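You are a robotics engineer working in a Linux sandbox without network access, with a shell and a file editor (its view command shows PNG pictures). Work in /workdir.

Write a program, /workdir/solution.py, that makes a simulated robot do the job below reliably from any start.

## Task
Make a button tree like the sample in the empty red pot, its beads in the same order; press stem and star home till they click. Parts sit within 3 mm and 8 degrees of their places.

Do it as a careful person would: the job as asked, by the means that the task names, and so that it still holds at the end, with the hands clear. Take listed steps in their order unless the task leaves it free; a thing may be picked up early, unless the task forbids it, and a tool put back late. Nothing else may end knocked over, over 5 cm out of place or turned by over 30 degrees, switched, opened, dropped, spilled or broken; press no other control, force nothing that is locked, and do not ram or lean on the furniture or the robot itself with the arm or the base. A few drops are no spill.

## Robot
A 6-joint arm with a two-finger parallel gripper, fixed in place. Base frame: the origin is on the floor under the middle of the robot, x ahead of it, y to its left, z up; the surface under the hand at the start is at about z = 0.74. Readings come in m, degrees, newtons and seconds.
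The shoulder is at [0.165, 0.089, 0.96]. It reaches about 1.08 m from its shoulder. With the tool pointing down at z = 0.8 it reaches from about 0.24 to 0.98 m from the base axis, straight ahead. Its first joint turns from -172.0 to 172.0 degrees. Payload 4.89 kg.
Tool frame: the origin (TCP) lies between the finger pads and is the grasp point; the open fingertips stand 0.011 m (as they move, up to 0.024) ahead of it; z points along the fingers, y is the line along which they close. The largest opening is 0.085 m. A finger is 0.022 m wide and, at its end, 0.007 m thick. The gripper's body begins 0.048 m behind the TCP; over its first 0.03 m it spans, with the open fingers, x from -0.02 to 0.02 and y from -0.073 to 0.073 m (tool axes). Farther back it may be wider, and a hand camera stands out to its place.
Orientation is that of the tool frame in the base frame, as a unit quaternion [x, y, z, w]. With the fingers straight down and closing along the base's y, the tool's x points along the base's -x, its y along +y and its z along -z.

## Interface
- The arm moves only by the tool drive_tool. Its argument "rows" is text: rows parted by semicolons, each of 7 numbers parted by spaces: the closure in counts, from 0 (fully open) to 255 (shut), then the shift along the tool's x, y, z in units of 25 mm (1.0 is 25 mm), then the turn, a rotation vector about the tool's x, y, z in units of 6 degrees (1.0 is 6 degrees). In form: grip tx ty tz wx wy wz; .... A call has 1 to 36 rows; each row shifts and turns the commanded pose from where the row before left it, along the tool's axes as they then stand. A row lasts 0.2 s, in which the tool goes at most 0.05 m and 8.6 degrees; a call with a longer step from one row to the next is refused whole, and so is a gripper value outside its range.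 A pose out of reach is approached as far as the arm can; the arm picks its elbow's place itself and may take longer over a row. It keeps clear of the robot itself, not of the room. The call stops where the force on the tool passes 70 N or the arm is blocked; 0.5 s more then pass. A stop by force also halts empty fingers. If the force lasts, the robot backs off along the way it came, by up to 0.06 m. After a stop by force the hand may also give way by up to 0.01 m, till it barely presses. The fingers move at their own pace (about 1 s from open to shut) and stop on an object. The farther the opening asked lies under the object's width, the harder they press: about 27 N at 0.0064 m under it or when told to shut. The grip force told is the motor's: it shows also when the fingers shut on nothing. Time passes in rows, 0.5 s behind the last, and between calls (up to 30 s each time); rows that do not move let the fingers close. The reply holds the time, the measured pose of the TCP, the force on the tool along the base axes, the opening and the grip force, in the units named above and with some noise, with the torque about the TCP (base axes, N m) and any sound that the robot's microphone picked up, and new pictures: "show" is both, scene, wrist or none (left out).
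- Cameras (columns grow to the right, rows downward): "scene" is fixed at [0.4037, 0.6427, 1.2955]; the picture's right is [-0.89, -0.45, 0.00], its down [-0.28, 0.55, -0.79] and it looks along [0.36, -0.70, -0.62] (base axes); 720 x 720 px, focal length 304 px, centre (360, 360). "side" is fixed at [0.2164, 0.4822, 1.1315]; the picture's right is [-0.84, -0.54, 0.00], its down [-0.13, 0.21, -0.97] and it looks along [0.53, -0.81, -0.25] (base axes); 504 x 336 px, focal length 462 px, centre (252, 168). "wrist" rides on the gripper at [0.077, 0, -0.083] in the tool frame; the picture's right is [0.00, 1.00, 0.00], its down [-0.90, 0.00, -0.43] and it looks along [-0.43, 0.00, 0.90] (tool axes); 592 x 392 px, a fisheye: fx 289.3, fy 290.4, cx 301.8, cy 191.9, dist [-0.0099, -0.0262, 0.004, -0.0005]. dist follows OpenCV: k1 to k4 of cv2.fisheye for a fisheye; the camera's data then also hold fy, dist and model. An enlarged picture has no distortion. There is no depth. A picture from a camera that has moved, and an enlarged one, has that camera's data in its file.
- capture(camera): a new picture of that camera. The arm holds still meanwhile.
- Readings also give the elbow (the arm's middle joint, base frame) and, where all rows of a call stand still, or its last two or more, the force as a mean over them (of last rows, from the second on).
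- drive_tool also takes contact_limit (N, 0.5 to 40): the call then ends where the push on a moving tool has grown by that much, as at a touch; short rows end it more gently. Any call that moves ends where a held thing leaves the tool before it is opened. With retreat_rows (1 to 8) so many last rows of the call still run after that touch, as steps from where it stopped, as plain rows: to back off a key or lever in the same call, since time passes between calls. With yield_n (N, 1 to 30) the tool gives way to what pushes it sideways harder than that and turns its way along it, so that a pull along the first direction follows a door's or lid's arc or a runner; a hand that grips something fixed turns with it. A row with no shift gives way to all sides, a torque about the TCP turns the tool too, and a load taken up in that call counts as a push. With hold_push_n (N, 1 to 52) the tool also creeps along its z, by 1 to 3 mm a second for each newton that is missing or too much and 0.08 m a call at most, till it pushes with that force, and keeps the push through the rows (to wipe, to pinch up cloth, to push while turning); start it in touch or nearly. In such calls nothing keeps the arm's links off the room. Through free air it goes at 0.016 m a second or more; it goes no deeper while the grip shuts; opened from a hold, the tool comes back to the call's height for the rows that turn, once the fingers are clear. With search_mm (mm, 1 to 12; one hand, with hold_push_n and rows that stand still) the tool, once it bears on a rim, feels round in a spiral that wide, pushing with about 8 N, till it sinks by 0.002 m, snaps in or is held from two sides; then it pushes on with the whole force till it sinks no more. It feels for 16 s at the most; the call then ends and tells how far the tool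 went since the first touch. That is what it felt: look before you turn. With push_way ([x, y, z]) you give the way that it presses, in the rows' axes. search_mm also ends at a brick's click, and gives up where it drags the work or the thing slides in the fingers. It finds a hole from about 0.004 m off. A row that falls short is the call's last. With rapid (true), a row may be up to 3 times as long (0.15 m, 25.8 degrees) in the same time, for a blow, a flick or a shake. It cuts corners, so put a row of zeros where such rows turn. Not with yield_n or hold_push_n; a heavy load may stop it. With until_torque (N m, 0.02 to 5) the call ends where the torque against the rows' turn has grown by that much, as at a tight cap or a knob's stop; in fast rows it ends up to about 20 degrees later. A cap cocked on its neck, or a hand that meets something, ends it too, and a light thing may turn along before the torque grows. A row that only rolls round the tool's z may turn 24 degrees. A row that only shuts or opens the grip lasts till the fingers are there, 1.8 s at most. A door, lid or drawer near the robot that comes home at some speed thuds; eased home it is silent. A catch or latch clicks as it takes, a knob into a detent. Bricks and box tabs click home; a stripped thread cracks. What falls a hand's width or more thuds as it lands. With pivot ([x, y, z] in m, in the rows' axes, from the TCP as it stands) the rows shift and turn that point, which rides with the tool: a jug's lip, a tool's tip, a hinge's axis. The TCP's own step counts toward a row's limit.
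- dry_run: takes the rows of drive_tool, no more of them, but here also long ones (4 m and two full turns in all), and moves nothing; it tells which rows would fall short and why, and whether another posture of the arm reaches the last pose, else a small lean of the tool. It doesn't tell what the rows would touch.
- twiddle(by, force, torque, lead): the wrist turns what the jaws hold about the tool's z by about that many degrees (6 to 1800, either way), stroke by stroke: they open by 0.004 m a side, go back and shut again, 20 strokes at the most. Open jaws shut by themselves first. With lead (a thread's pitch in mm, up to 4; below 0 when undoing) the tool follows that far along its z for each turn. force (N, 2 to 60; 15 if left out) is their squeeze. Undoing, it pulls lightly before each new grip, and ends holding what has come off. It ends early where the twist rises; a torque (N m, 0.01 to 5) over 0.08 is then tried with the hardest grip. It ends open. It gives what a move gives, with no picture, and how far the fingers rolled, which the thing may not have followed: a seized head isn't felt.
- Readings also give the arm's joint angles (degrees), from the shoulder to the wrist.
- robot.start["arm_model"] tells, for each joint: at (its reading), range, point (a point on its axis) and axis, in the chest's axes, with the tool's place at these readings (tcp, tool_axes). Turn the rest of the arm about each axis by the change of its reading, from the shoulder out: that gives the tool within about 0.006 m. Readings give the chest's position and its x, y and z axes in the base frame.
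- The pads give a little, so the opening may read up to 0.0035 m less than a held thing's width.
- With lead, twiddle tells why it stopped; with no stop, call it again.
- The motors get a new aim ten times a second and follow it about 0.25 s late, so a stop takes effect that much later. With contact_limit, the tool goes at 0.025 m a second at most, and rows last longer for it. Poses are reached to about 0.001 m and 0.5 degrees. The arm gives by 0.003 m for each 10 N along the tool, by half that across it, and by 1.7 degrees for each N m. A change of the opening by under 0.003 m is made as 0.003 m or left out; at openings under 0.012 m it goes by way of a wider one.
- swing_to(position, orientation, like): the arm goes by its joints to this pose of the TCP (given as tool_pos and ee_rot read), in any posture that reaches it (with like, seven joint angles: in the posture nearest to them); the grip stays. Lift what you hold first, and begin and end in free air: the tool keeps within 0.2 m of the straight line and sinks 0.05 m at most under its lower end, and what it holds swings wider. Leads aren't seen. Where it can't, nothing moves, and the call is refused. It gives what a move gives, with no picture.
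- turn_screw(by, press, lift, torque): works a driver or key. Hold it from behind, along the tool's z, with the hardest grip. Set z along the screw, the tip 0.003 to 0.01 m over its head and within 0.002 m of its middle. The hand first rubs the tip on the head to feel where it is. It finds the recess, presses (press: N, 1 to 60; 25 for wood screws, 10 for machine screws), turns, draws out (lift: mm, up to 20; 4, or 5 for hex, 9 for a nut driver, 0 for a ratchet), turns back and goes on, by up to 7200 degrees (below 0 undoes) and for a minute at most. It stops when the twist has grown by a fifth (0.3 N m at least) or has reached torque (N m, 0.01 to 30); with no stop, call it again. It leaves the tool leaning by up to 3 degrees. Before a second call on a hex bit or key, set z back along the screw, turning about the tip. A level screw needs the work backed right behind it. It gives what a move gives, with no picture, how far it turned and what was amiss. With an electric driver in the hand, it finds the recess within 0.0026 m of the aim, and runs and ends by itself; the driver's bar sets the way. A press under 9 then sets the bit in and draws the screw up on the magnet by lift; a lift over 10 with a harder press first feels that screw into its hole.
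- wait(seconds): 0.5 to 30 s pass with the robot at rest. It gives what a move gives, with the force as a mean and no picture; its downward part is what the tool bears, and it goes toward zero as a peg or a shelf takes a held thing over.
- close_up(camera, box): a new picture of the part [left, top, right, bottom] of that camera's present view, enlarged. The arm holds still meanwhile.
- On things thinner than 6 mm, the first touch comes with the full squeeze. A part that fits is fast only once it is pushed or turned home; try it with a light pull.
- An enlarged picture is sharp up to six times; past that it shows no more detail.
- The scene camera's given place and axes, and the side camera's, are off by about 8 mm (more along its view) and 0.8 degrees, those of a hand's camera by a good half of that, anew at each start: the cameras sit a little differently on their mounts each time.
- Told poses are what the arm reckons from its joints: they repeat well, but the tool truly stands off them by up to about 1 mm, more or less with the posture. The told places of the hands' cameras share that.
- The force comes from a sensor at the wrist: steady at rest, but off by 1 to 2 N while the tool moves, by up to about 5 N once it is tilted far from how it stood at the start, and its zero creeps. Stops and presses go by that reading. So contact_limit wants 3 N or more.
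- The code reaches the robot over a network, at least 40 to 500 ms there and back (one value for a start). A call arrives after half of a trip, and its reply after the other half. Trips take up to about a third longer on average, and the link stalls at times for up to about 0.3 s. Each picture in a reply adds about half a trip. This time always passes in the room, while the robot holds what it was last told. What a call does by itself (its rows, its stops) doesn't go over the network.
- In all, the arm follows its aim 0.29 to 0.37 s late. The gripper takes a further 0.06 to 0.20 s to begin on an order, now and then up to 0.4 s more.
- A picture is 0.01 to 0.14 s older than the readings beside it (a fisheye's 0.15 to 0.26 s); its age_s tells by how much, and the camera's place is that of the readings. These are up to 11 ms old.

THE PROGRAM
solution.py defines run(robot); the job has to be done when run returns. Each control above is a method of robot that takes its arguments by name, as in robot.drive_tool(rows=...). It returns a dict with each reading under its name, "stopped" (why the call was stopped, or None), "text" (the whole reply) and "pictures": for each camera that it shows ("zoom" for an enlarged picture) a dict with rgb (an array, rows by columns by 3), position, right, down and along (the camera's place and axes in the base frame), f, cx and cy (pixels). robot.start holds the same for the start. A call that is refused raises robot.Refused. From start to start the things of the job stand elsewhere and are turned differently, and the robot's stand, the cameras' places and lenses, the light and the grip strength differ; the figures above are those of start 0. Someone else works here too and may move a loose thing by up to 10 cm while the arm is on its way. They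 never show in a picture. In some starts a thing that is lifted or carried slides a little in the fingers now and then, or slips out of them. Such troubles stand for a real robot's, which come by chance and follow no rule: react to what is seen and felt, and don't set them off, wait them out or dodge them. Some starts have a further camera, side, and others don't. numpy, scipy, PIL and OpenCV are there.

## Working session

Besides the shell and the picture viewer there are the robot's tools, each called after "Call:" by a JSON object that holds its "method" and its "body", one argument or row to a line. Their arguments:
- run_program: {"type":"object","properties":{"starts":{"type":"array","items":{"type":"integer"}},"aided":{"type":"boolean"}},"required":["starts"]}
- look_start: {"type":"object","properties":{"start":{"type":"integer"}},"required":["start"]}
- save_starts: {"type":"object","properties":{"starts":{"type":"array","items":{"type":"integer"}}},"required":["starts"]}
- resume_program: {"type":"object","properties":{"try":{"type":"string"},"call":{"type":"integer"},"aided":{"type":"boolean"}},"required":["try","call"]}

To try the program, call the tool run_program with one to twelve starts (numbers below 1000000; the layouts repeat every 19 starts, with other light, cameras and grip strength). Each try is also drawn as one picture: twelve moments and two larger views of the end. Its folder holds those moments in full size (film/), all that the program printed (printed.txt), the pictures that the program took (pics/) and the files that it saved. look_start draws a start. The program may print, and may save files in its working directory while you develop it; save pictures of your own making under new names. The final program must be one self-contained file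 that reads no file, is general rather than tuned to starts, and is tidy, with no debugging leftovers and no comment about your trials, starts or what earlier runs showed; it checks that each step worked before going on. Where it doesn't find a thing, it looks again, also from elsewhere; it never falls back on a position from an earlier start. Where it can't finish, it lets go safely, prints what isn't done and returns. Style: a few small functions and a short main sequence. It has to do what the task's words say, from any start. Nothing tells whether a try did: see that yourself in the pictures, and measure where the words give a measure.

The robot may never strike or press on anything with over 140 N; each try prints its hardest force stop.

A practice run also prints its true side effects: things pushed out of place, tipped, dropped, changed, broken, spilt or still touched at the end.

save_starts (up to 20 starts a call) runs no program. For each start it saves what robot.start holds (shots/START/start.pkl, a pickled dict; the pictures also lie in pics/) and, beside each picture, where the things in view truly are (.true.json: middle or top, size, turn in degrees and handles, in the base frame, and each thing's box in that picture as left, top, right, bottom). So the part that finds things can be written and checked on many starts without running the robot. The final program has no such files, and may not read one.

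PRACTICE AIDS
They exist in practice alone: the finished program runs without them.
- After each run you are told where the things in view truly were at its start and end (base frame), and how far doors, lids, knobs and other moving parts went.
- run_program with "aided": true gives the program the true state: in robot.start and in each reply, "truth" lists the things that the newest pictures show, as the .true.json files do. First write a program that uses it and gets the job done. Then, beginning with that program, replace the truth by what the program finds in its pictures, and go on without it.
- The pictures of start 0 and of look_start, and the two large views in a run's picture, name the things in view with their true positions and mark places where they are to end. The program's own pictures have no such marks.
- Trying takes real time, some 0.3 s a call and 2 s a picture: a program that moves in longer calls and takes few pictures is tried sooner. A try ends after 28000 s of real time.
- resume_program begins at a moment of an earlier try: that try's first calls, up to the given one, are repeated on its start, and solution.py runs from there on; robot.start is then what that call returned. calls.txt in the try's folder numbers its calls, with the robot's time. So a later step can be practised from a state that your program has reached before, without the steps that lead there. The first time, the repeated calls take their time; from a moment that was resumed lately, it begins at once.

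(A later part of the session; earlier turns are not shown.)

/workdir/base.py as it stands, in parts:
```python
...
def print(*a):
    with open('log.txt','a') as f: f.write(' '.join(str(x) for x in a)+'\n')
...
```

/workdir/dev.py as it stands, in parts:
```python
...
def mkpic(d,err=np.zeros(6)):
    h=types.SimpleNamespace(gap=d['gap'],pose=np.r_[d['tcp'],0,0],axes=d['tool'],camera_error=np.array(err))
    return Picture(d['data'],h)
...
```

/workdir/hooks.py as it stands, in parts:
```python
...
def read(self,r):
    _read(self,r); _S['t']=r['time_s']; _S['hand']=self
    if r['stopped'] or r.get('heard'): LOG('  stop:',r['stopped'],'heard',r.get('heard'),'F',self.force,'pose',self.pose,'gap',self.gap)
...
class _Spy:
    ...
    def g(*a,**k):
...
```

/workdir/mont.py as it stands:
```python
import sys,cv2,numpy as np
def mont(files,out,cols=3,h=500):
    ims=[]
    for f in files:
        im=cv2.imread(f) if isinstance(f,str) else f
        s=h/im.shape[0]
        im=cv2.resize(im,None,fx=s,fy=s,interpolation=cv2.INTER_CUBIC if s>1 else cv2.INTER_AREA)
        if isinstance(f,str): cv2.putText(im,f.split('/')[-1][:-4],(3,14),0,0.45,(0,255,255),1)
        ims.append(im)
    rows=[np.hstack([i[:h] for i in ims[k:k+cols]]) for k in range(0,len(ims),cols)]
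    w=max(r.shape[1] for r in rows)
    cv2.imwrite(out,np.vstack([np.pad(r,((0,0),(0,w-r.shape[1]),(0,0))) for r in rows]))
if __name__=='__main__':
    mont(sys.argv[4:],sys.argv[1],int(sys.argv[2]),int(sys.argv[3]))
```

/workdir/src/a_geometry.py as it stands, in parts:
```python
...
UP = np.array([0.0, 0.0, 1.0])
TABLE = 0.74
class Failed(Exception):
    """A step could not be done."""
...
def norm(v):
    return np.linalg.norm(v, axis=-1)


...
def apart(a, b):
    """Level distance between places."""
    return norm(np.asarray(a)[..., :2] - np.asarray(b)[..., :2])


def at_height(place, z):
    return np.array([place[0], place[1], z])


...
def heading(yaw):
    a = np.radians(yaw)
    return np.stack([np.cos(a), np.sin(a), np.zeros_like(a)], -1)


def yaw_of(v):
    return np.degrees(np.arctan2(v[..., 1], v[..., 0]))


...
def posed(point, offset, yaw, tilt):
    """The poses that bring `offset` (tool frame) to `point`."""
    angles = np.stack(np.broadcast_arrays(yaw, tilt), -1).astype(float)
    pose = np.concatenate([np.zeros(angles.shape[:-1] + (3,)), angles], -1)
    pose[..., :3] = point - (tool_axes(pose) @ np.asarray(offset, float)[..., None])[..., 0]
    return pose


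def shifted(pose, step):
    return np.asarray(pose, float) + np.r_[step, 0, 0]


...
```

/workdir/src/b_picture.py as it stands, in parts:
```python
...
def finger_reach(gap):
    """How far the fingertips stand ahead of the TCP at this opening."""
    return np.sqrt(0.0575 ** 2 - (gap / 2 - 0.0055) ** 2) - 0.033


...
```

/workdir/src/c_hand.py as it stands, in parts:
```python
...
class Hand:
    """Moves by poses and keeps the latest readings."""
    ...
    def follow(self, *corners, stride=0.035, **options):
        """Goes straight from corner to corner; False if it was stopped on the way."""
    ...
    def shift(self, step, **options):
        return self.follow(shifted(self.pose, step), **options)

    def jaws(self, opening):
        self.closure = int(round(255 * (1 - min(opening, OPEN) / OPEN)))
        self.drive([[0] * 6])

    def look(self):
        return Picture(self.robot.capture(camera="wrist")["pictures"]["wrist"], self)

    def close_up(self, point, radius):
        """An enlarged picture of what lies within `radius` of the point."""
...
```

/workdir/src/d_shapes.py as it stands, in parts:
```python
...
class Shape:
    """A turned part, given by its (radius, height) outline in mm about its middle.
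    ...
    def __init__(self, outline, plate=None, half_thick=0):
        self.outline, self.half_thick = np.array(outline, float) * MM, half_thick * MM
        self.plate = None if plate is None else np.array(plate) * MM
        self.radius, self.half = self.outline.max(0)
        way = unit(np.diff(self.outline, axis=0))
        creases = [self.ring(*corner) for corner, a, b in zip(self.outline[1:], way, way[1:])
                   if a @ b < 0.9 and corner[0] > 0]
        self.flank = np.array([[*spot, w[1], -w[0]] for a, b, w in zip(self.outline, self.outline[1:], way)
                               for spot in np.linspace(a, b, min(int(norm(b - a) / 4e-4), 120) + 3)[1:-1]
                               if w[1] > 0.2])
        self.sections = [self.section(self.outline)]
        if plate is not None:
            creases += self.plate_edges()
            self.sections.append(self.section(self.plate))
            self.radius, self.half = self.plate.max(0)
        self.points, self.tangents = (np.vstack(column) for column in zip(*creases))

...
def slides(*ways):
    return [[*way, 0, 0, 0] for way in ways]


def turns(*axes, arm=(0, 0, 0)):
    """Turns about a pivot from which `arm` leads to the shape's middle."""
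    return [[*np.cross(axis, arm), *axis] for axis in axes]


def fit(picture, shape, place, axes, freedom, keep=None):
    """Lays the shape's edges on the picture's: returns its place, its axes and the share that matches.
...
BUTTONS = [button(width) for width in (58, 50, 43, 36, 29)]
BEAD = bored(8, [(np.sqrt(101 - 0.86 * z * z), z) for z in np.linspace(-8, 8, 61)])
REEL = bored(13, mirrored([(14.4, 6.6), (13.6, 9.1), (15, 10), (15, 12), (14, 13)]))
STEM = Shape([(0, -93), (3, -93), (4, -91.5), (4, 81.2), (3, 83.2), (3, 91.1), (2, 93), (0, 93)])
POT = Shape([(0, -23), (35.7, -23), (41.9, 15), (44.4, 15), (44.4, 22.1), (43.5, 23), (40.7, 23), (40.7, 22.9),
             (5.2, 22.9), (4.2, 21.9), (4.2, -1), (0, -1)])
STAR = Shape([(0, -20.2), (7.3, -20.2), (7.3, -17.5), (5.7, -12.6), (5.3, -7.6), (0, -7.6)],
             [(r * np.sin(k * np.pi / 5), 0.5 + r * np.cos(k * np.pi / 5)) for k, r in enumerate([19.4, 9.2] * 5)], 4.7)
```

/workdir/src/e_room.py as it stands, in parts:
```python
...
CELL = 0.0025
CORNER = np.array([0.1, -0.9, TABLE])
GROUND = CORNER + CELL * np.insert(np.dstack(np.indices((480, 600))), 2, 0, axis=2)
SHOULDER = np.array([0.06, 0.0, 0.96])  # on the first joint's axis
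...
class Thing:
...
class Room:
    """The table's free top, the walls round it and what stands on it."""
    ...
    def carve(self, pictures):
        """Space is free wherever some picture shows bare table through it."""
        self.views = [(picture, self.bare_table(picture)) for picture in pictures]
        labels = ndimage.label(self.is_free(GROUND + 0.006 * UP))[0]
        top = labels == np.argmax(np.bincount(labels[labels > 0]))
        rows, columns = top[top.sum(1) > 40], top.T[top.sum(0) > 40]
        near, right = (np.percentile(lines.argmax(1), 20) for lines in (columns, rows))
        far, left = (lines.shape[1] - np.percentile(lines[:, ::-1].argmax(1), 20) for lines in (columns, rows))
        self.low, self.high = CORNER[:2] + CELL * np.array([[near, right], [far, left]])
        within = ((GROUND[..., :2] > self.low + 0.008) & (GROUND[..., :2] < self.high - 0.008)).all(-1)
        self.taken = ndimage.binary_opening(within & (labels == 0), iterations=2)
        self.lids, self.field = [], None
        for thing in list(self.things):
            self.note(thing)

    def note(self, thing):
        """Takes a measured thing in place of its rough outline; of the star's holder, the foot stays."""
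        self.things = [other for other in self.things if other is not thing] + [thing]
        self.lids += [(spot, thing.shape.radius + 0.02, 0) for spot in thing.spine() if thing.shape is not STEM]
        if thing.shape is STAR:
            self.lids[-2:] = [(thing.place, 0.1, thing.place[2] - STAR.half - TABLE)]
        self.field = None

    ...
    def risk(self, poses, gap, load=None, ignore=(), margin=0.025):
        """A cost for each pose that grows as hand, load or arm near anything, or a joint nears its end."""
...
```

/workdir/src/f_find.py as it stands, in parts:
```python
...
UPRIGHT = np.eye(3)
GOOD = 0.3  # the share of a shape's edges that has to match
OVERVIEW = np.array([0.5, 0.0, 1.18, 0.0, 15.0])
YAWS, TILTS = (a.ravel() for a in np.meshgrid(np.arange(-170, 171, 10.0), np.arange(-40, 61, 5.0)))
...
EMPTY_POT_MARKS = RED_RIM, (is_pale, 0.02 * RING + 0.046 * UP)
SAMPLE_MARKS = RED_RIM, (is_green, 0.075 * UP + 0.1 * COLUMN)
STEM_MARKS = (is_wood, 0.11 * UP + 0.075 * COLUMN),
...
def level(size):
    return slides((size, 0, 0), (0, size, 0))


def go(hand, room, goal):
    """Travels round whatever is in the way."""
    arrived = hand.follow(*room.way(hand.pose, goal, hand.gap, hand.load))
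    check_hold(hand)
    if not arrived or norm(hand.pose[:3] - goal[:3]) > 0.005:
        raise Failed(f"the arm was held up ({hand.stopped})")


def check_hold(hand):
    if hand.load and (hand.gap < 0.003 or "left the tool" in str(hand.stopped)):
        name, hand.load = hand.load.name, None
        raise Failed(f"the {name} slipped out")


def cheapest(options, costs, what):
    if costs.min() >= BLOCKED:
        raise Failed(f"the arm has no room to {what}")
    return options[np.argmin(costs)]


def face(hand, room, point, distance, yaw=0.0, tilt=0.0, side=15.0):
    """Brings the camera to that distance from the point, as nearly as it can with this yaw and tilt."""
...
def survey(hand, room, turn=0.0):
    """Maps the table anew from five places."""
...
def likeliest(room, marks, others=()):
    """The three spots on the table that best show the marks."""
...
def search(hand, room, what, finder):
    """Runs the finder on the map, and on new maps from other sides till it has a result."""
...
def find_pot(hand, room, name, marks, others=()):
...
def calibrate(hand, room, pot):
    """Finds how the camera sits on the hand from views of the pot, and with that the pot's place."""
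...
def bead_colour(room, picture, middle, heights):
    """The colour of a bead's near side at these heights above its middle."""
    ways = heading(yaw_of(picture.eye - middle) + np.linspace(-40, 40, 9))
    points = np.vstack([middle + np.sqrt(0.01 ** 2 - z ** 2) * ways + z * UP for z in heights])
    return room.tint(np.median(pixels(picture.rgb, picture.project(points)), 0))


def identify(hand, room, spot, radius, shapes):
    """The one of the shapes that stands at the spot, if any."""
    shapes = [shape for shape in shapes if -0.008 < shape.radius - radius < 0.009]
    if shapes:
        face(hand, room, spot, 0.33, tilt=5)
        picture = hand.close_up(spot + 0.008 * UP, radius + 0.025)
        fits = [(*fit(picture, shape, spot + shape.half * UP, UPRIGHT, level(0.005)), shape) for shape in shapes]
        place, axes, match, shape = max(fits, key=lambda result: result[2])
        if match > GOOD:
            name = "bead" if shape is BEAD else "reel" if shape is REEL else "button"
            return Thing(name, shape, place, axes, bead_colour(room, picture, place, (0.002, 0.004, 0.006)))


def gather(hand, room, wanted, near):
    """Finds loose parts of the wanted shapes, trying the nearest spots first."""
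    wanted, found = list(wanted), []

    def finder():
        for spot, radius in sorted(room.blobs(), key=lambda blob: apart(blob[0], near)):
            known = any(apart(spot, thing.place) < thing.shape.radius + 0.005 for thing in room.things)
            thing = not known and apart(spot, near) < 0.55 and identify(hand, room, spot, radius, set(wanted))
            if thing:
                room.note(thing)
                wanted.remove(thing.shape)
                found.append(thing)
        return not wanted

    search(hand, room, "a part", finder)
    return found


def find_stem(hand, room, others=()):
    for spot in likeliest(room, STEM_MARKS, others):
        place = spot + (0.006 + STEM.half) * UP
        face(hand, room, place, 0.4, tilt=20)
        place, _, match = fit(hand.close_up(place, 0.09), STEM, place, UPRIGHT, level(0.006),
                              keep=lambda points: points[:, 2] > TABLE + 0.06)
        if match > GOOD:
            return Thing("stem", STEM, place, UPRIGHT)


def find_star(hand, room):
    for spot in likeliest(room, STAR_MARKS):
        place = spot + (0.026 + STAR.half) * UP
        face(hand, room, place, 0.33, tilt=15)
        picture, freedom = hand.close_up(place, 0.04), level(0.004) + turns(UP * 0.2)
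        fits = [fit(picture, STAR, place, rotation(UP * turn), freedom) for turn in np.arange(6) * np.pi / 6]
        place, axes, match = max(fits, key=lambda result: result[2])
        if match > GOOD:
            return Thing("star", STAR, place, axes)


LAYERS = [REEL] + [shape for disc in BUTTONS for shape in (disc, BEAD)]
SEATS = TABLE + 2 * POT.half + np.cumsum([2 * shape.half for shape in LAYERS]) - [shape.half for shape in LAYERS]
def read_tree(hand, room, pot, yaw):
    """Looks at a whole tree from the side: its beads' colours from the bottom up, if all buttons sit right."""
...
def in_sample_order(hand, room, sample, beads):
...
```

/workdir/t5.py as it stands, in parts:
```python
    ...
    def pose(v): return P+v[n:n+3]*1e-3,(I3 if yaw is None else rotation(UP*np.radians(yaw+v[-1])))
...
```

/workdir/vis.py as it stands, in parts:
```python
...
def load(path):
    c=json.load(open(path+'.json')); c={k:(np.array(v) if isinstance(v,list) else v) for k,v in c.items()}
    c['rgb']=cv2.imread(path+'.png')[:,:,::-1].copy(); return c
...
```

View /workdir/v/a.png

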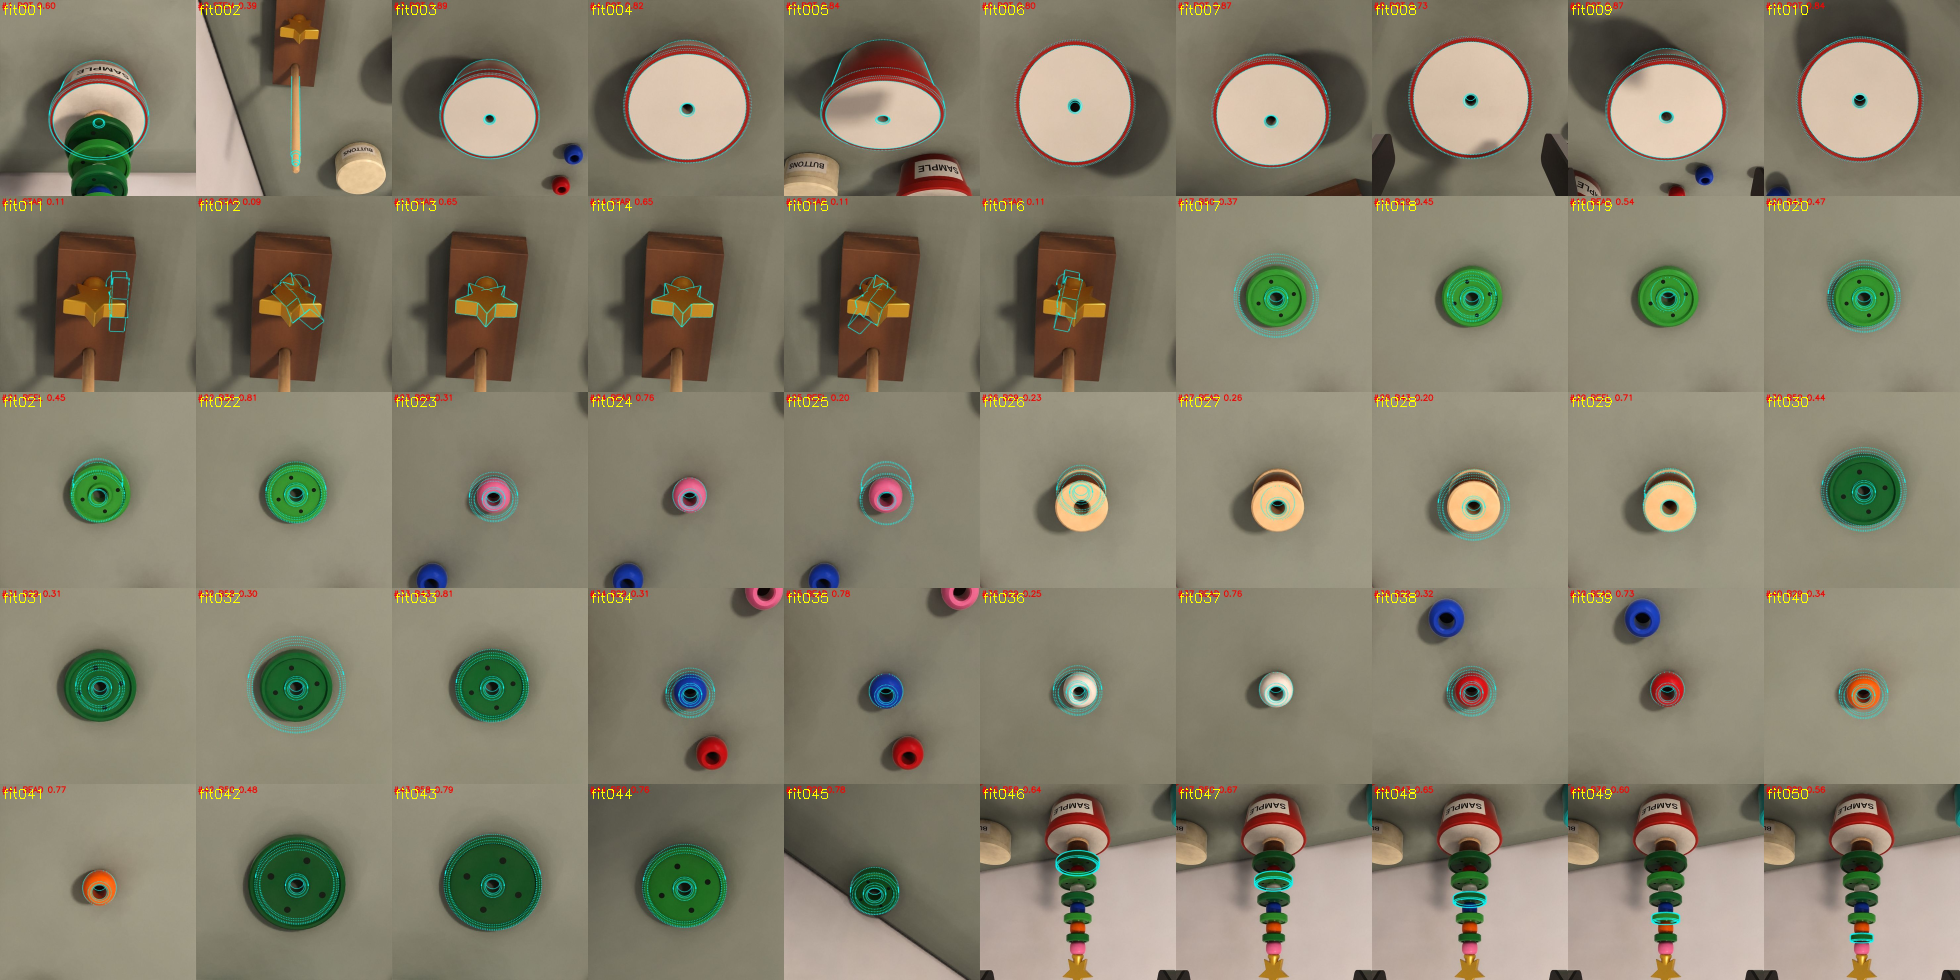

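```bash
cd /workdir && python3 - <<'E'
s=open('src/d_shapes.py').read()
s=s.replace("            self.radius, self.half = self.plate.max(0)\n","            self.radius, self.half = self.plate.max(0)[0], -self.outline[0, 1]\n        self.width = 2 * (self.half_thick or self.radius)  # where the fingers take it\n")
open('src/d_shapes.py','w').write(s)
s=open('src/e_room.py').read()
s=s.replace("""        self.low, self.high = CORNER[:2] + CELL * np.array([[near, right], [far, left]])
        within = ((GROUND[..., :2] > self.low + 0.008) & (GROUND[..., :2] < self.high - 0.008)).all(-1)
""","""        low, high = CORNER[:2] + CELL * np.array([[near, right], [far, left]])
        within = ((GROUND[..., :2] > low + 0.005) & (GROUND[..., :2] < high - 0.008)).all(-1)
        self.low, self.high = low - 0.007, high + 0.004  # the blurred border does not count as bare
""")
open('src/e_room.py','w').write(s)
s=open('src/f_find.py').read()
s=s.replace("GOOD = 0.3  # the share of a shape's edges that has to match","GOOD, SURE = 0.3, 0.5  # shares of matching edges: for a thing that is expected, and to tell what it is")
s=s.replace('''def check_hold(hand):
    if hand.load and (hand.gap < 0.003 or "left the tool" in str(hand.stopped)):
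        name, hand.load = hand.load.name, None
        raise Failed(f"the {name} slipped out")
''','''def check_hold(hand):
    if hand.load and hand.gap < hand.load.shape.width - 0.0045:
        name, hand.load = hand.load.name, None
        raise Failed(f"the {name} slipped out")
''')
a=s.index("def identify"); b=s.index("def gather")
s=s[:a]+'''def measure(hand, thing, freedom):
    """Looks closely where the thing should be and corrects its place; False if it is not there."""
    head = thing.place + (STEM.half - 0.012 if thing.shape is STEM else 0) * thing.axes[:, 2]
    reach = thing.shape.radius + 0.016
    place, axes, match = fit(hand.close_up(head, reach), thing.shape, thing.place, thing.axes, freedom,
                             keep=lambda points: norm(points - head) < reach)
    if match > GOOD:
        thing.place, thing.axes = place, axes
    return match > GOOD


def identify(hand, room, spot, radius, wanted):
    """The part that stands at the spot, if it is of a wanted shape."""
    shapes = [shape for shape in (REEL, BEAD, *BUTTONS) if -0.008 < shape.radius - radius < 0.01]
    if any(shape in wanted for shape in shapes):
        face(hand, room, spot, 0.33, tilt=5)
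        picture = hand.close_up(spot + 0.008 * UP, radius + 0.025)
        fits = [(*fit(picture, shape, spot + shape.half * UP, UPRIGHT, level(0.005)), shape) for shape in shapes]
        place, axes, match, shape = max(fits, key=lambda result: result[2])
        if match > SURE and shape in wanted:
            name = "bead" if shape is BEAD else "reel" if shape is REEL else "button"
            return Thing(name, shape, place, axes, bead_colour(room, picture, place, (0.002, 0.004, 0.006)))


'''+s[b:]
s=s.replace("radius, set(wanted))","radius, wanted)")
a=s.index("def find_stem"); b=s.index("def find_star")
s=s[:a]+'''def find_stem(hand, room, others=()):
    for spot in likeliest(room, STEM_MARKS, others):
        stem = Thing("stem", STEM, spot + (0.006 + STEM.half) * UP, UPRIGHT)
        face(hand, room, stem.place + STEM.half * UP, 0.3, tilt=20)
        if measure(hand, stem, level(0.006)):
            return stem


'''+s[b:]
open('src/f_find.py','w').write(s)
E
cat > src/g_build.py <<'E'
# ---------------------------------------------------------------- picking up

FINGER = 0.011  # half a finger's width
PALM = 0.042  # how far behind the TCP the stem's tip may come
TIP = TABLE + 0.208  # the height of the stem's tip when it is home
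LOWEST_TOUCH = {STEM: 0.15, STAR: 0.017, REEL: 0.012}  # above the foot; flat parts are held just over the table


def find_again(hand, room, thing):
    """Searches the table for a thing that is not where it was."""
    room.things = [other for other in room.things if other is not thing]
    survey(hand, room)
    if thing.shape is STEM:
        found = search(hand, room, "the stem", lambda: find_stem(hand, room))
    elif thing.shape is STAR:
        found = search(hand, room, "the star", lambda: find_star(hand, room))
    else:
        found, = gather(hand, room, [thing.shape], thing.place)
        room.things.remove(found)
    thing.place, thing.axes = found.place, found.axes
    room.note(thing)


def grasps(thing, yaws, tilts):
    """Poses whose lower fingertip corner comes just past the thing's axis."""
    shape, tilt = thing.shape, np.radians(tilts)
    inset = np.clip(0.3 * shape.half / (abs(np.tan(tilt)) + 1e-9), 0.003, FINGER)
    offset = np.stack([np.copysign(FINGER - inset * np.cos(tilt), tilt), 0 * tilt,
                       finger_reach(shape.width) + inset * abs(np.sin(tilt))], -1)
    return posed(thing.place + (LOWEST_TOUCH.get(shape, 0.0015) - shape.half) * UP, offset, yaws, tilts)


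def plan_grasp(hand, room, thing, rise, target):
    """The most upright grasp that has room both here and over the target."""
    yaws = YAWS
    if thing.shape is STAR:
        yaws = (yaw_of(thing.axes[:, 0]) + 180 * (YAWS > 0) + 180) % 360 - 180
    poses = grasps(thing, yaws, TILTS)
    costs = sum(room.risk(shifted(poses, UP * up), hand.gap, ignore=[thing]) for up in (0, rise / 2, rise))
    above = Thing(thing.name, thing.shape, target + (thing.shape.half + 0.015) * UP, UPRIGHT)
    later = room.risk(grasps(above, YAWS, TILTS), thing.shape.width, ignore=[thing])
    costs += [later[TILTS == tilt].min() for tilt in TILTS]
    costs += (TILTS / 8) ** 2 * np.where(TILTS < 0, 3, 1) + (yaws / 90) ** 2
    return cheapest(poses, costs, f"take the {thing.name}")


def pick(hand, room, thing, target):
    shape = thing.shape
    opening = shape.width + (0.025 if shape is STEM else 0.016)
    rise = UP * (2 * shape.half - LOWEST_TOUCH.get(shape, 0) + 0.02)
    hand.jaws(opening)
    for _ in range(4):
        grasp, planned = plan_grasp(hand, room, thing, rise[2], target), thing.place
        go(hand, room, shifted(grasp, rise))
        if not measure(hand, thing, level(0.004) + turns(UP * 0.03)):
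            find_again(hand, room, thing)
        elif apart(planned, thing.place) < 0.005:
            break
    else:
        raise Failed(f"the {thing.name} does not stay put")
    grasp = shifted(grasp, thing.place - planned)
    hand.follow(shifted(grasp, rise * 0.8))
    if hand.follow(grasp, stride=0.004, contact_limit=4):
        hand.jaws(max(shape.width - 0.012, 0))
    if abs(hand.gap - shape.width) > 0.004:
        hand.jaws(opening)
        hand.shift(rise)
        raise Failed(f"the fingers missed the {thing.name}")
    hand.load = Thing(thing.name, shape, (thing.place - hand.pose[:3]) @ hand.axes * [1, 0, 1], hand.axes.T @ thing.axes)
    hand.picked_at = hand.pose
    room.things.remove(thing)
    hand.shift(0.035 * UP, stride=0.007)
    check_hold(hand)


def measure_load(hand):
    """Corrects how the held thing sits between the fingers."""
    load, (x, y, z) = hand.load, hand.axes.T
    place = hand.pose[:3] + hand.axes @ load.place
    arm = place - hand.pose[:3] if load.shape is STEM else np.zeros(3)
    freedom = slides(x * 0.002, y * 0.0005, z * 0.003) + turns(y * 0.04, x * 0.005, arm=arm)
    picture = hand.close_up(place, max(load.shape.radius, 0.7 * load.shape.half) + 0.012)
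    place, axes, match = fit(picture, load.shape, place, hand.axes @ load.axes, freedom)
    if match > GOOD:
        load.place, load.axes = (place - hand.pose[:3]) @ hand.axes, hand.axes.T @ axes
    return match > GOOD


# ---------------------------------------------------------------- putting on the tree

def holding_at(hand, point, yaw):
    """The pose that holds the load upright with its foot at the point."""
    axis = hand.load.axes[:, 2]
    tilt = np.degrees(np.arctan2(-axis[0], -axis[2]))
    return posed(point, hand.load.place - hand.load.shape.half * axis, yaw, tilt)


def foot_of_load(hand):
    return hand.pose[:3] + hand.axes @ (hand.load.place - hand.load.shape.half * hand.load.axes[:, 2])


def top_of(tree):
    """Where the next piece goes on: the pot's hole, and then the stem's tip."""
    return tree[:2][-1].place + tree[:2][-1].shape.half * UP


def lower(hand, foot, stride, force=4):
    """Feels its way till the load's foot is at that point, or something bears it."""
    arrived = hand.follow(holding_at(hand, foot, hand.pose[3]), stride=stride, contact_limit=force)
    check_hold(hand)
    return arrived


def hover(hand, room, tree):
    """Carries the load to just over the tree's top, and far enough beyond for the camera to see that."""
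    yaws, beyond = np.unique(YAWS), 0.0 if hand.load.shape is STEM else hand.load.shape.radius + 0.012
    poses = holding_at(hand, top_of(tree) + 0.018 * UP + beyond * heading(yaws), yaws)
    costs = room.risk(poses, hand.gap, hand.load, tree) + (yaws / 60) ** 2
    for depth in (0, 0.025 if hand.load.shape in (STEM, STAR) else 0.06):
        costs += room.risk(holding_at(hand, top_of(tree) - depth * UP, yaws), hand.gap, ignore=tree)
    go(hand, room, cheapest(poses, costs, f"put the {hand.load.name} on"))


def find_tree_again(hand, room, tree):
    others = [thing for thing in room.things if thing.shape is POT and thing is not tree[0]]
    room.things = [thing for thing in room.things if thing not in tree]
    survey(hand, room)
    pot = search(hand, room, "the pot", lambda: find_pot(hand, room, "pot", EMPTY_POT_MARKS, others))
    for thing in tree:
        thing.place = at_height(pot.place, thing.place[2])
        room.note(thing)


def start_on(hand, room, tree):
    """Lines the load up with the tree's top and lowers it the first few millimetres."""
    for _ in range(5):
        hover(hand, room, tree)
        if not measure(hand, tree[:2][-1], level(0.003)):
            find_tree_again(hand, room, tree)
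        elif measure_load(hand):
            top, yaw = top_of(tree), hand.pose[3]
            hand.follow(holding_at(hand, top + 0.012 * UP, yaw), holding_at(hand, top + 0.004 * UP, yaw), stride=0.012)
            lower(hand, top - 0.005 * UP, 0.001)
            if foot_of_load(hand)[2] < top[2] - 0.003:
                return
            hand.shift(0.015 * UP, stride=0.005)
    raise Failed(f"the {hand.load.name} does not go on")


def release(hand, room, tree, thing, height):
    """Lets go of the thing, which is to rest at that height, and rises clear of the tree."""
    hand.load = None
    hand.jaws(thing.shape.width + 0.016)
    thing.place, thing.axes = at_height(tree[0].place, height), UPRIGHT
    hand.shift(UP * (max(TIP, height + thing.shape.half) + 0.05 - hand.pose[2]), stride=0.015)


def press_home(hand, room, tree, thing, foot, force):
    """Presses the held stem or star straight down till it clicks, with its foot at that height."""
    start_on(hand, room, tree)
    clicks, home = hand.clicks, at_height(tree[0].place if thing.shape is STAR else foot_of_load(hand), foot)
    lower(hand, home + 0.005 * UP, 0.002)
    for limit in (force, force + 6):
        if hand.clicks == clicks:
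            lower(hand, home - 0.009 * UP, 0.001, limit)
            hand.shift(UP * 0.0003 * max(hand.force[2] - 1, 0), stride=0.002)
    release(hand, room, tree, thing, foot + thing.shape.half)
    if hand.clicks == clicks:
        press_from_top(hand, thing)
    if hand.clicks == clicks:
        raise Failed(f"the {thing.name} did not click")


def press_from_top(hand, thing):
    """Presses on the thing's top with the shut fingertips."""
    hand.jaws(0)
    top = thing.place + thing.shape.half * UP
    touch = posed(top, [0, 0, finger_reach(0)], *hand.pose[3:])
    hand.follow(shifted(touch, 0.015 * UP))
    hand.follow(shifted(touch, -0.012 * UP), stride=0.001, contact_limit=25)
    hand.follow(shifted(touch, 0.025 * UP), stride=0.01)


def thread(hand, room, tree, thing):
    """Slides the held part down the stem as far as the palm allows and lets it settle."""
    start_on(hand, room, tree)
    shape, seat = thing.shape, SEATS[len(tree) - 2]
    deepest = TIP - (PALM + hand.load.place[2]) / max(np.cos(np.radians(hand.pose[4])), 0.1)
    lower(hand, at_height(tree[0].place, max(deepest, seat + 0.001) - shape.half), 0.003)
    release(hand, room, tree, thing, seat)
    if not measure(hand, thing, level(0.001) + slides(UP * 0.002)) or abs(thing.place[2] - seat) > 0.005:
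        raise Failed(f"the {thing.name} is not down on the tree")


def add(hand, room, tree, thing):
    """Fetches the thing and puts it on the tree, starting over if it gets away."""
    for attempt in range(5):
        try:
            if not hand.load:
                pick(hand, room, thing, top_of(tree))
            if thing.shape is STEM:
                press_home(hand, room, tree, thing, TIP - 2 * STEM.half, 11)
            elif thing.shape is STAR:
                press_home(hand, room, tree, thing, TIP - 0.0102, 18)
            else:
                thread(hand, room, tree, thing)
            tree.append(thing)
            return room.note(thing)
        except Failed as trouble:
            if attempt == 4:
                raise
            print(f"Trying again: {trouble}.")
            if not hand.load and thing not in room.things:
                find_again(hand, room, thing)


# ---------------------------------------------------------------- the job

SAMPLE_TREE = Shape([(0, -100), (30, -100), (30, 100), (0, 100)])  # the room that it takes


def take_stock(hand, room):
    """Finds the pot and returns it with its pieces in the order in which they go on."""
    survey(hand, room)
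    sample = search(hand, room, "the sample", lambda: find_pot(hand, room, "sample", SAMPLE_MARKS))
    room.note(sample)
    room.note(Thing("sample tree", SAMPLE_TREE, sample.place + 0.12 * UP, UPRIGHT))
    stem = search(hand, room, "the stem", lambda: find_stem(hand, room))
    room.note(stem)
    pot = search(hand, room, "the pot", lambda: find_pot(hand, room, "pot", EMPTY_POT_MARKS, [sample]))
    room.note(pot)
    calibrate(hand, room, pot)
    star = search(hand, room, "the star", lambda: find_star(hand, room))
    room.note(star)
    parts = gather(hand, room, LAYERS, room.middle)
    beads = iter(in_sample_order(hand, room, sample, [part for part in parts if part.shape is BEAD]))
    by_shape = {part.shape: part for part in parts}
    return pot, [stem] + [next(beads) if shape is BEAD else by_shape[shape] for shape in LAYERS] + [star]


def check_tree(hand, room, tree):
    beads = np.array([thing.colour for thing in tree if thing.shape is BEAD])
    for yaw in yaw_of(tree[0].place - SHOULDER) + np.array([0, -40, 40]):
        colours = read_tree(hand, room, tree[0], yaw)
        if colours and (norm(np.array(colours)[:, None] - beads).argmin(1) == np.arange(len(beads))).all():
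            return
    raise Failed("the finished tree does not look like the sample")


def run(robot):
    hand = Hand(robot)
    hand.follow(shifted(hand.pose, UP * (OVERVIEW[2] - hand.pose[2])), OVERVIEW)
    room = Room(hand.look())
    pot, pieces = take_stock(hand, room)
    tree = [pot]
    for piece in pieces:
        add(hand, room, tree, piece)
    check_tree(hand, room, tree)
    go(hand, room, OVERVIEW)
    print("The tree is done.")
E
sed -i 's/return np.asarray(pose, float) + np.r_\[step, 0, 0\]/return pose + np.r_[step, 0, 0]/' src/a_geometry.py
cat > t10.py <<'E'
from dev import *
import sys,time
SH={'POT':POT,'STEM':STEM,'STAR':STAR,'BEAD':BEAD,'REEL':REEL,'?':SAMPLE_TREE,**{'B%d'%round(b.radius*2000):b for b in BUTTONS}}
def load_room(path):
    d=pickle.load(open(path+'/room.pkl','rb')); P=[mkpic(v,d['err']) for v in d['views']]
    room=Room(P[0]); room.things=[Thing(n,SH[s],p,R) for n,s,p,R in d['things']]; room.carve(P); return room
if __name__=='__main__':
  for path in sys.argv[1:]:
    room=load_room(path); print(room.low,room.high)
    pot=[t for t in room.things if t.name=='pot'][0]
    for t in room.things:
        if t.shape in(POT,SAMPLE_TREE): continue
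        hand=types.SimpleNamespace(gap=t.shape.width+0.016); t0=time.time()
        rise=2*t.shape.half-LOWEST_TOUCH.get(t.shape,0)+0.02
        try: g=plan_grasp(hand,room,t,rise,at_height(pot.place,0.786 if t.shape is STEM else TIP)); print(t.name,t.place,g[3:],room.risk(g[None],hand.gap,ignore=[t]).round(1),round(time.time()-t0,2))
        except Failed as e: print(t.name,t.place,e)
E
python3 t10.py runs/009_start21 runs/009_start27
```

```text
[ 0.293  -0.5495] [1.089 0.604]
stem [ 0.7979 -0.46    0.839 ] [-50.  10.] [0.] 0.46
star [ 0.7576 -0.4481  0.7859] [-104.2077   25.    ] [3.6] 0.03
button [ 0.7016 -0.1937  0.7445] [0. 0.] [0.] 0.04
bead [ 0.781  -0.1632  0.748 ] [0. 0.] [0.] 0.04
reel [ 0.7116 -0.0882  0.753 ] [0. 0.] [0.] 0.04
button [ 0.5748 -0.2413  0.7445] [0. 0.] [0.] 0.04
bead [ 0.8384 -0.203   0.748 ] [10.  0.] [0.] 0.04
bead [ 0.6602 -0.3461  0.748 ] [0. 0.] [0.] 0.04
bead [ 0.8798 -0.1892  0.748 ] [10.  0.] [0.] 0.04
bead [ 0.481  -0.1995  0.748 ] [0. 0.] [0.] 0.04
button [ 0.8877 -0.0489  0.7445] [20.  0.] [0.] 0.04
button [ 0.4965 -0.4052  0.7445] [0. 0.] [0.] 0.04
button [ 0.6511 -0.5331  0.7445] [-90.  35.] [7.5] 0.04
[ 0.293 -0.402] [1.0915 0.604 ]
stem [ 0.8387 -0.1752  0.839 ] [0. 0.] [0.] 0.41
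star [ 0.7963 -0.1584  0.7859] [-107.6337   25.    ] [1.7] 0.04
bead [ 0.6486 -0.1322  0.748 ] [-60.   0.] [0.] 0.04
button [ 0.6703 -0.3031  0.7445] [-60.  10.] [0.] 0.04
bead [ 0.646  -0.0847  0.748 ] [70.  0.] [0.] 0.04
reel [ 0.6987 -0.0494  0.753 ] [0. 0.] [0.] 0.04
button [ 0.5639 -0.1928  0.7445] [0. 0.] [0.] 0.04
button [ 0.5636 -0.0953  0.7445] [0. 0.] [0.] 0.04
button [ 0.9027 -0.3408  0.7445] [-60.  25.] [1.9] 0.04
bead [0.5929 0.01   0.748 ] [0. 0.] [0.] 0.04
bead [0.6794 0.0774 0.748 ] [-20.   0.] [0.1] 0.04
button [ 0.4316 -0.2172  0.7445] [0. 0.] [0.] 0.04
bead [0.5542 0.0573 0.748 ] [0. 0.] [0.] 0.04
```

```bash
cd /workdir && ls && cat mk.sh && cat src/a_geometry.py src/b_picture.py src/c_hand.py
```

```text
base.py
dev.py
e1.py
e2.py
e3.py
e3s.py
e4.py
feas.py
hooks.py
mk.sh
mont.py
pics
runs
shots
solution.py
src
start0
t1.py
t10.py
t2.py
t3.py
t4.py
t5.py
t6.py
t7.py
t8.py
t9.py
tools_t.py
v
vis.py
x1.py
x2.py
#!/bin/bash
cd /workdir; cat src/[a-z]_*.py "$@" > solution.py; python3 -c "import ast;ast.parse(open('solution.py').read())"; wc -l solution.py
"""Builds a button tree like the sample: stem, reel, buttons and beads in turn, star.

A hand pose is (x, y, z, yaw, tilt): the fingers close along a level line, and lean by
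`tilt` degrees toward the heading `yaw`. Lengths are metres unless they are marked mm.
"""
from dataclasses import dataclass

import cv2
import numpy as np
from scipy import ndimage
from scipy.optimize import least_squares, linear_sum_assignment
from scipy.spatial.transform import Rotation

MM = 1e-3
UP = np.array([0.0, 0.0, 1.0])
TABLE = 0.74


class Failed(Exception):
    """A step could not be done."""


# ---------------------------------------------------------------- geometry

def norm(v):
    return np.linalg.norm(v, axis=-1)


def unit(v):
    return v / (norm(v)[..., None] + 1e-12)


def apart(a, b):
    """Level distance between places."""
    return norm(np.asarray(a)[..., :2] - np.asarray(b)[..., :2])


def at_height(place, z):
    return np.array([place[0], place[1], z])


def rotation(vector):
    return Rotation.from_rotvec(vector).as_matrix()


def heading(yaw):
    a = np.radians(yaw)
    return np.stack([np.cos(a), np.sin(a), np.zeros_like(a)], -1)


def yaw_of(v):
    return np.degrees(np.arctan2(v[..., 1], v[..., 0]))


def tool_axes(pose):
    """The tool's x, y and z as columns, for one pose or many."""
    pose = np.asarray(pose, float)
    ahead, tilt = heading(pose[..., 3]), np.radians(pose[..., 4:])
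    y, z = np.cross(UP, ahead), ahead * np.sin(tilt) - UP * np.cos(tilt)
    return np.stack([np.cross(y, z), y, z], -1)


def posed(point, offset, yaw, tilt):
    """The poses that bring `offset` (tool frame) to `point`."""
    angles = np.stack(np.broadcast_arrays(yaw, tilt), -1).astype(float)
    pose = np.concatenate([np.zeros(angles.shape[:-1] + (3,)), angles], -1)
    pose[..., :3] = point - (tool_axes(pose) @ np.asarray(offset, float)[..., None])[..., 0]
    return pose


def shifted(pose, step):
    return pose + np.r_[step, 0, 0]


def between(a, b, length, turn):
    """Poses from just after a up to b, at most `length` and `turn` apart."""
    count = int(max(norm(b[:3] - a[:3]) / length, norm(b[3:] - a[3:]) / turn)) + 1
    return np.linspace(a, b, count + 1)[1:]


# ---------------------------------------------------------------- pictures

def pixels(image, uv):
    """The image's values at fractional (column, row) places; zero outside it."""
    count, depth = uv.size // 2, image.shape[2:]
    sheet = np.resize(uv.astype(np.float32), (count // 512 + 1, 512, 2))
    values = cv2.remap(image, sheet, None, cv2.INTER_LINEAR)
    return values.reshape(-1, *depth)[:count].reshape(uv.shape[:-1] + depth)


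class Picture:
    """A picture of the hand camera, placed by the hand's present calibration."""

    def __init__(self, data, hand):
        self.data, self.rgb, self.gap = data, data["rgb"], hand.gap
        self.tcp, self.tool = hand.pose[:3].copy(), hand.axes
        self.size = np.array(self.rgb.shape[1::-1])
        self.place(hand.camera_error)

    def place(self, error):
        told = np.array([self.data[k] for k in ("right", "down", "along")]).T
        self.eye = self.data["position"] + self.tool @ error[:3]
        self.axes = rotation(self.tool @ error[3:]) @ told

    def project(self, points):
        d, v = self.data, (points - self.eye) @ self.axes
        if d.get("model") != "fisheye":
            return v[..., :2] / np.maximum(v[..., 2:], 1e-6) * d["f"] + [d["cx"], d["cy"]]
        angle = np.minimum(np.arctan2(norm(v[..., :2]), v[..., 2]), 1.3)
        bent = angle * np.polyval([*d["dist"][::-1], 1], angle ** 2)
        return unit(v[..., :2]) * bent[..., None] * [d["f"], d["fy"]] + [d["cx"], d["cy"]]

    def shows(self, points):
        """Which points lie in the frame and not behind a finger."""
        uv = self.project(points)
        framed = ((uv > 3) & (uv < self.size - 4)).all(-1)
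        return framed & ~behind_fingers((self.eye - self.tcp) @ self.tool, (points - self.tcp) @ self.tool, self.gap)

    def edges(self):
        """Thin edges; each is a vector at twice the angle of its normal, so its sign is lost."""
        smooth = cv2.GaussianBlur(np.log(self.rgb.astype(np.float32) + 20), (0, 0), 1.2)
        dv, du = np.gradient(smooth, axis=(0, 1))
        doubled = ((du + 1j * dv) ** 2).mean(-1)
        strength, normal = np.sqrt(abs(doubled)), np.exp(0.5j * np.angle(doubled))
        uv, step = np.dstack(np.indices(strength.shape)[::-1]), np.dstack([normal.real, normal.imag])
        crest = (strength >= pixels(strength, uv + step)) & (strength > pixels(strength, uv - step))
        grain = max(0.006, 4 * np.percentile(strength, 30))
        field = crest * strength ** 4 / (strength ** 4 + grain ** 4) * normal ** 2
        return np.dstack([field.real, field.imag]).astype(np.float32)


def finger_reach(gap):
    """How far the fingertips stand ahead of the TCP at this opening."""
    return np.sqrt(0.0575 ** 2 - (gap / 2 - 0.0055) ** 2) - 0.033


def behind_fingers(eye, points, gap):
    """Which points (tool frame) a finger hides from the eye."""
    hidden = np.zeros(points.shape[:-1], bool)
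    for x in (0.011, 0.0, -0.011):
        share = (eye[0] - x) / (eye[0] - points[..., 0] + 1e-9)
        hit = eye + (points - eye) * share[..., None]
        back, out = finger_reach(gap) - hit[..., 2], abs(hit[..., 1]) - gap / 2
        hidden |= (share > 0) & (share < 1) & (back > -MM) & (out > -MM) & (out < 0.01 + 0.7 * back)
    return hidden


# ---------------------------------------------------------------- the hand

CAMERA = np.array([0.077, 0.0, -0.083])  # tool frame
OPEN = 0.085


class Hand:
    """Moves by poses and keeps the latest readings."""

    def __init__(self, robot):
        self.robot, self.closure, self.clicks = robot, 0, 0
        self.load = None  # the thing held, placed in the tool frame
        self.camera_error = np.zeros(6)  # shift and turn of the hand camera, tool frame
        self.read(robot.start)

    def read(self, reply):
        self.axes = Rotation.from_quat(reply["ee_rot"]).as_matrix()
        yaw = yaw_of(np.cross(self.axes[:, 1], UP))
        tilt = np.degrees(np.arctan2(self.axes[:, 2] @ heading(yaw), -self.axes[2, 2]))
        self.pose = np.r_[reply["tool_pos"], yaw, tilt]
        self.gap, self.stopped = reply["finger_gap"], reply["stopped"]
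        self.force = np.array(reply.get("mean force", reply["wrist_force"]))
        self.clicks += "snap" in str(reply.get("heard"))

    def drive(self, steps, **options):
        rows = "; ".join(f"{self.closure} " + " ".join(f"{v:.4f}" for v in step) for step in steps)
        self.read(self.robot.drive_tool(rows=rows, **options))

    def follow(self, *corners, stride=0.035, **options):
        """Goes straight from corner to corner; False if it was stopped on the way."""
        poses, last = [], self.pose
        for corner in corners:
            poses += [*between(last, corner, stride, 7.5), corner]
            last = corner
        for part in np.array_split(poses, len(poses) // 34 + 1):
            place, axes, steps = self.pose[:3], self.axes, []
            for pose, new in zip(part, tool_axes(part)):
                turn = Rotation.from_matrix(axes.T @ new).as_rotvec(degrees=True)
                steps.append([*((pose[:3] - place) @ axes / 0.025), *(turn / 6)])
                place, axes = pose[:3], new
            self.drive(steps + [[0] * 6] * 2, **options)
            if self.stopped:
                return False
        return True

    def shift(self, step, **options):
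        return self.follow(shifted(self.pose, step), **options)

    def jaws(self, opening):
        self.closure = int(round(255 * (1 - min(opening, OPEN) / OPEN)))
        self.drive([[0] * 6])

    def look(self):
        return Picture(self.robot.capture(camera="wrist")["pictures"]["wrist"], self)

    def close_up(self, point, radius):
        """An enlarged picture of what lies within `radius` of the point."""
        view = Picture(self.robot.start["pictures"]["wrist"], self)
        start = Rotation.from_quat(self.robot.start["ee_rot"]).as_matrix()
        view.place(np.zeros(6))
        local = (point - self.pose[:3]) @ self.axes
        middle = view.project(self.robot.start["tool_pos"] + start @ local)
        half = np.clip(view.data["f"] * radius / norm(local - CAMERA), 50, 190)
        middle = np.clip(middle, half, view.size - half)
        box = [int(v) for v in (*(middle - half), *(middle + half))]
        return Picture(self.robot.close_up(camera="wrist", box=box)["pictures"]["zoom"], self)
```

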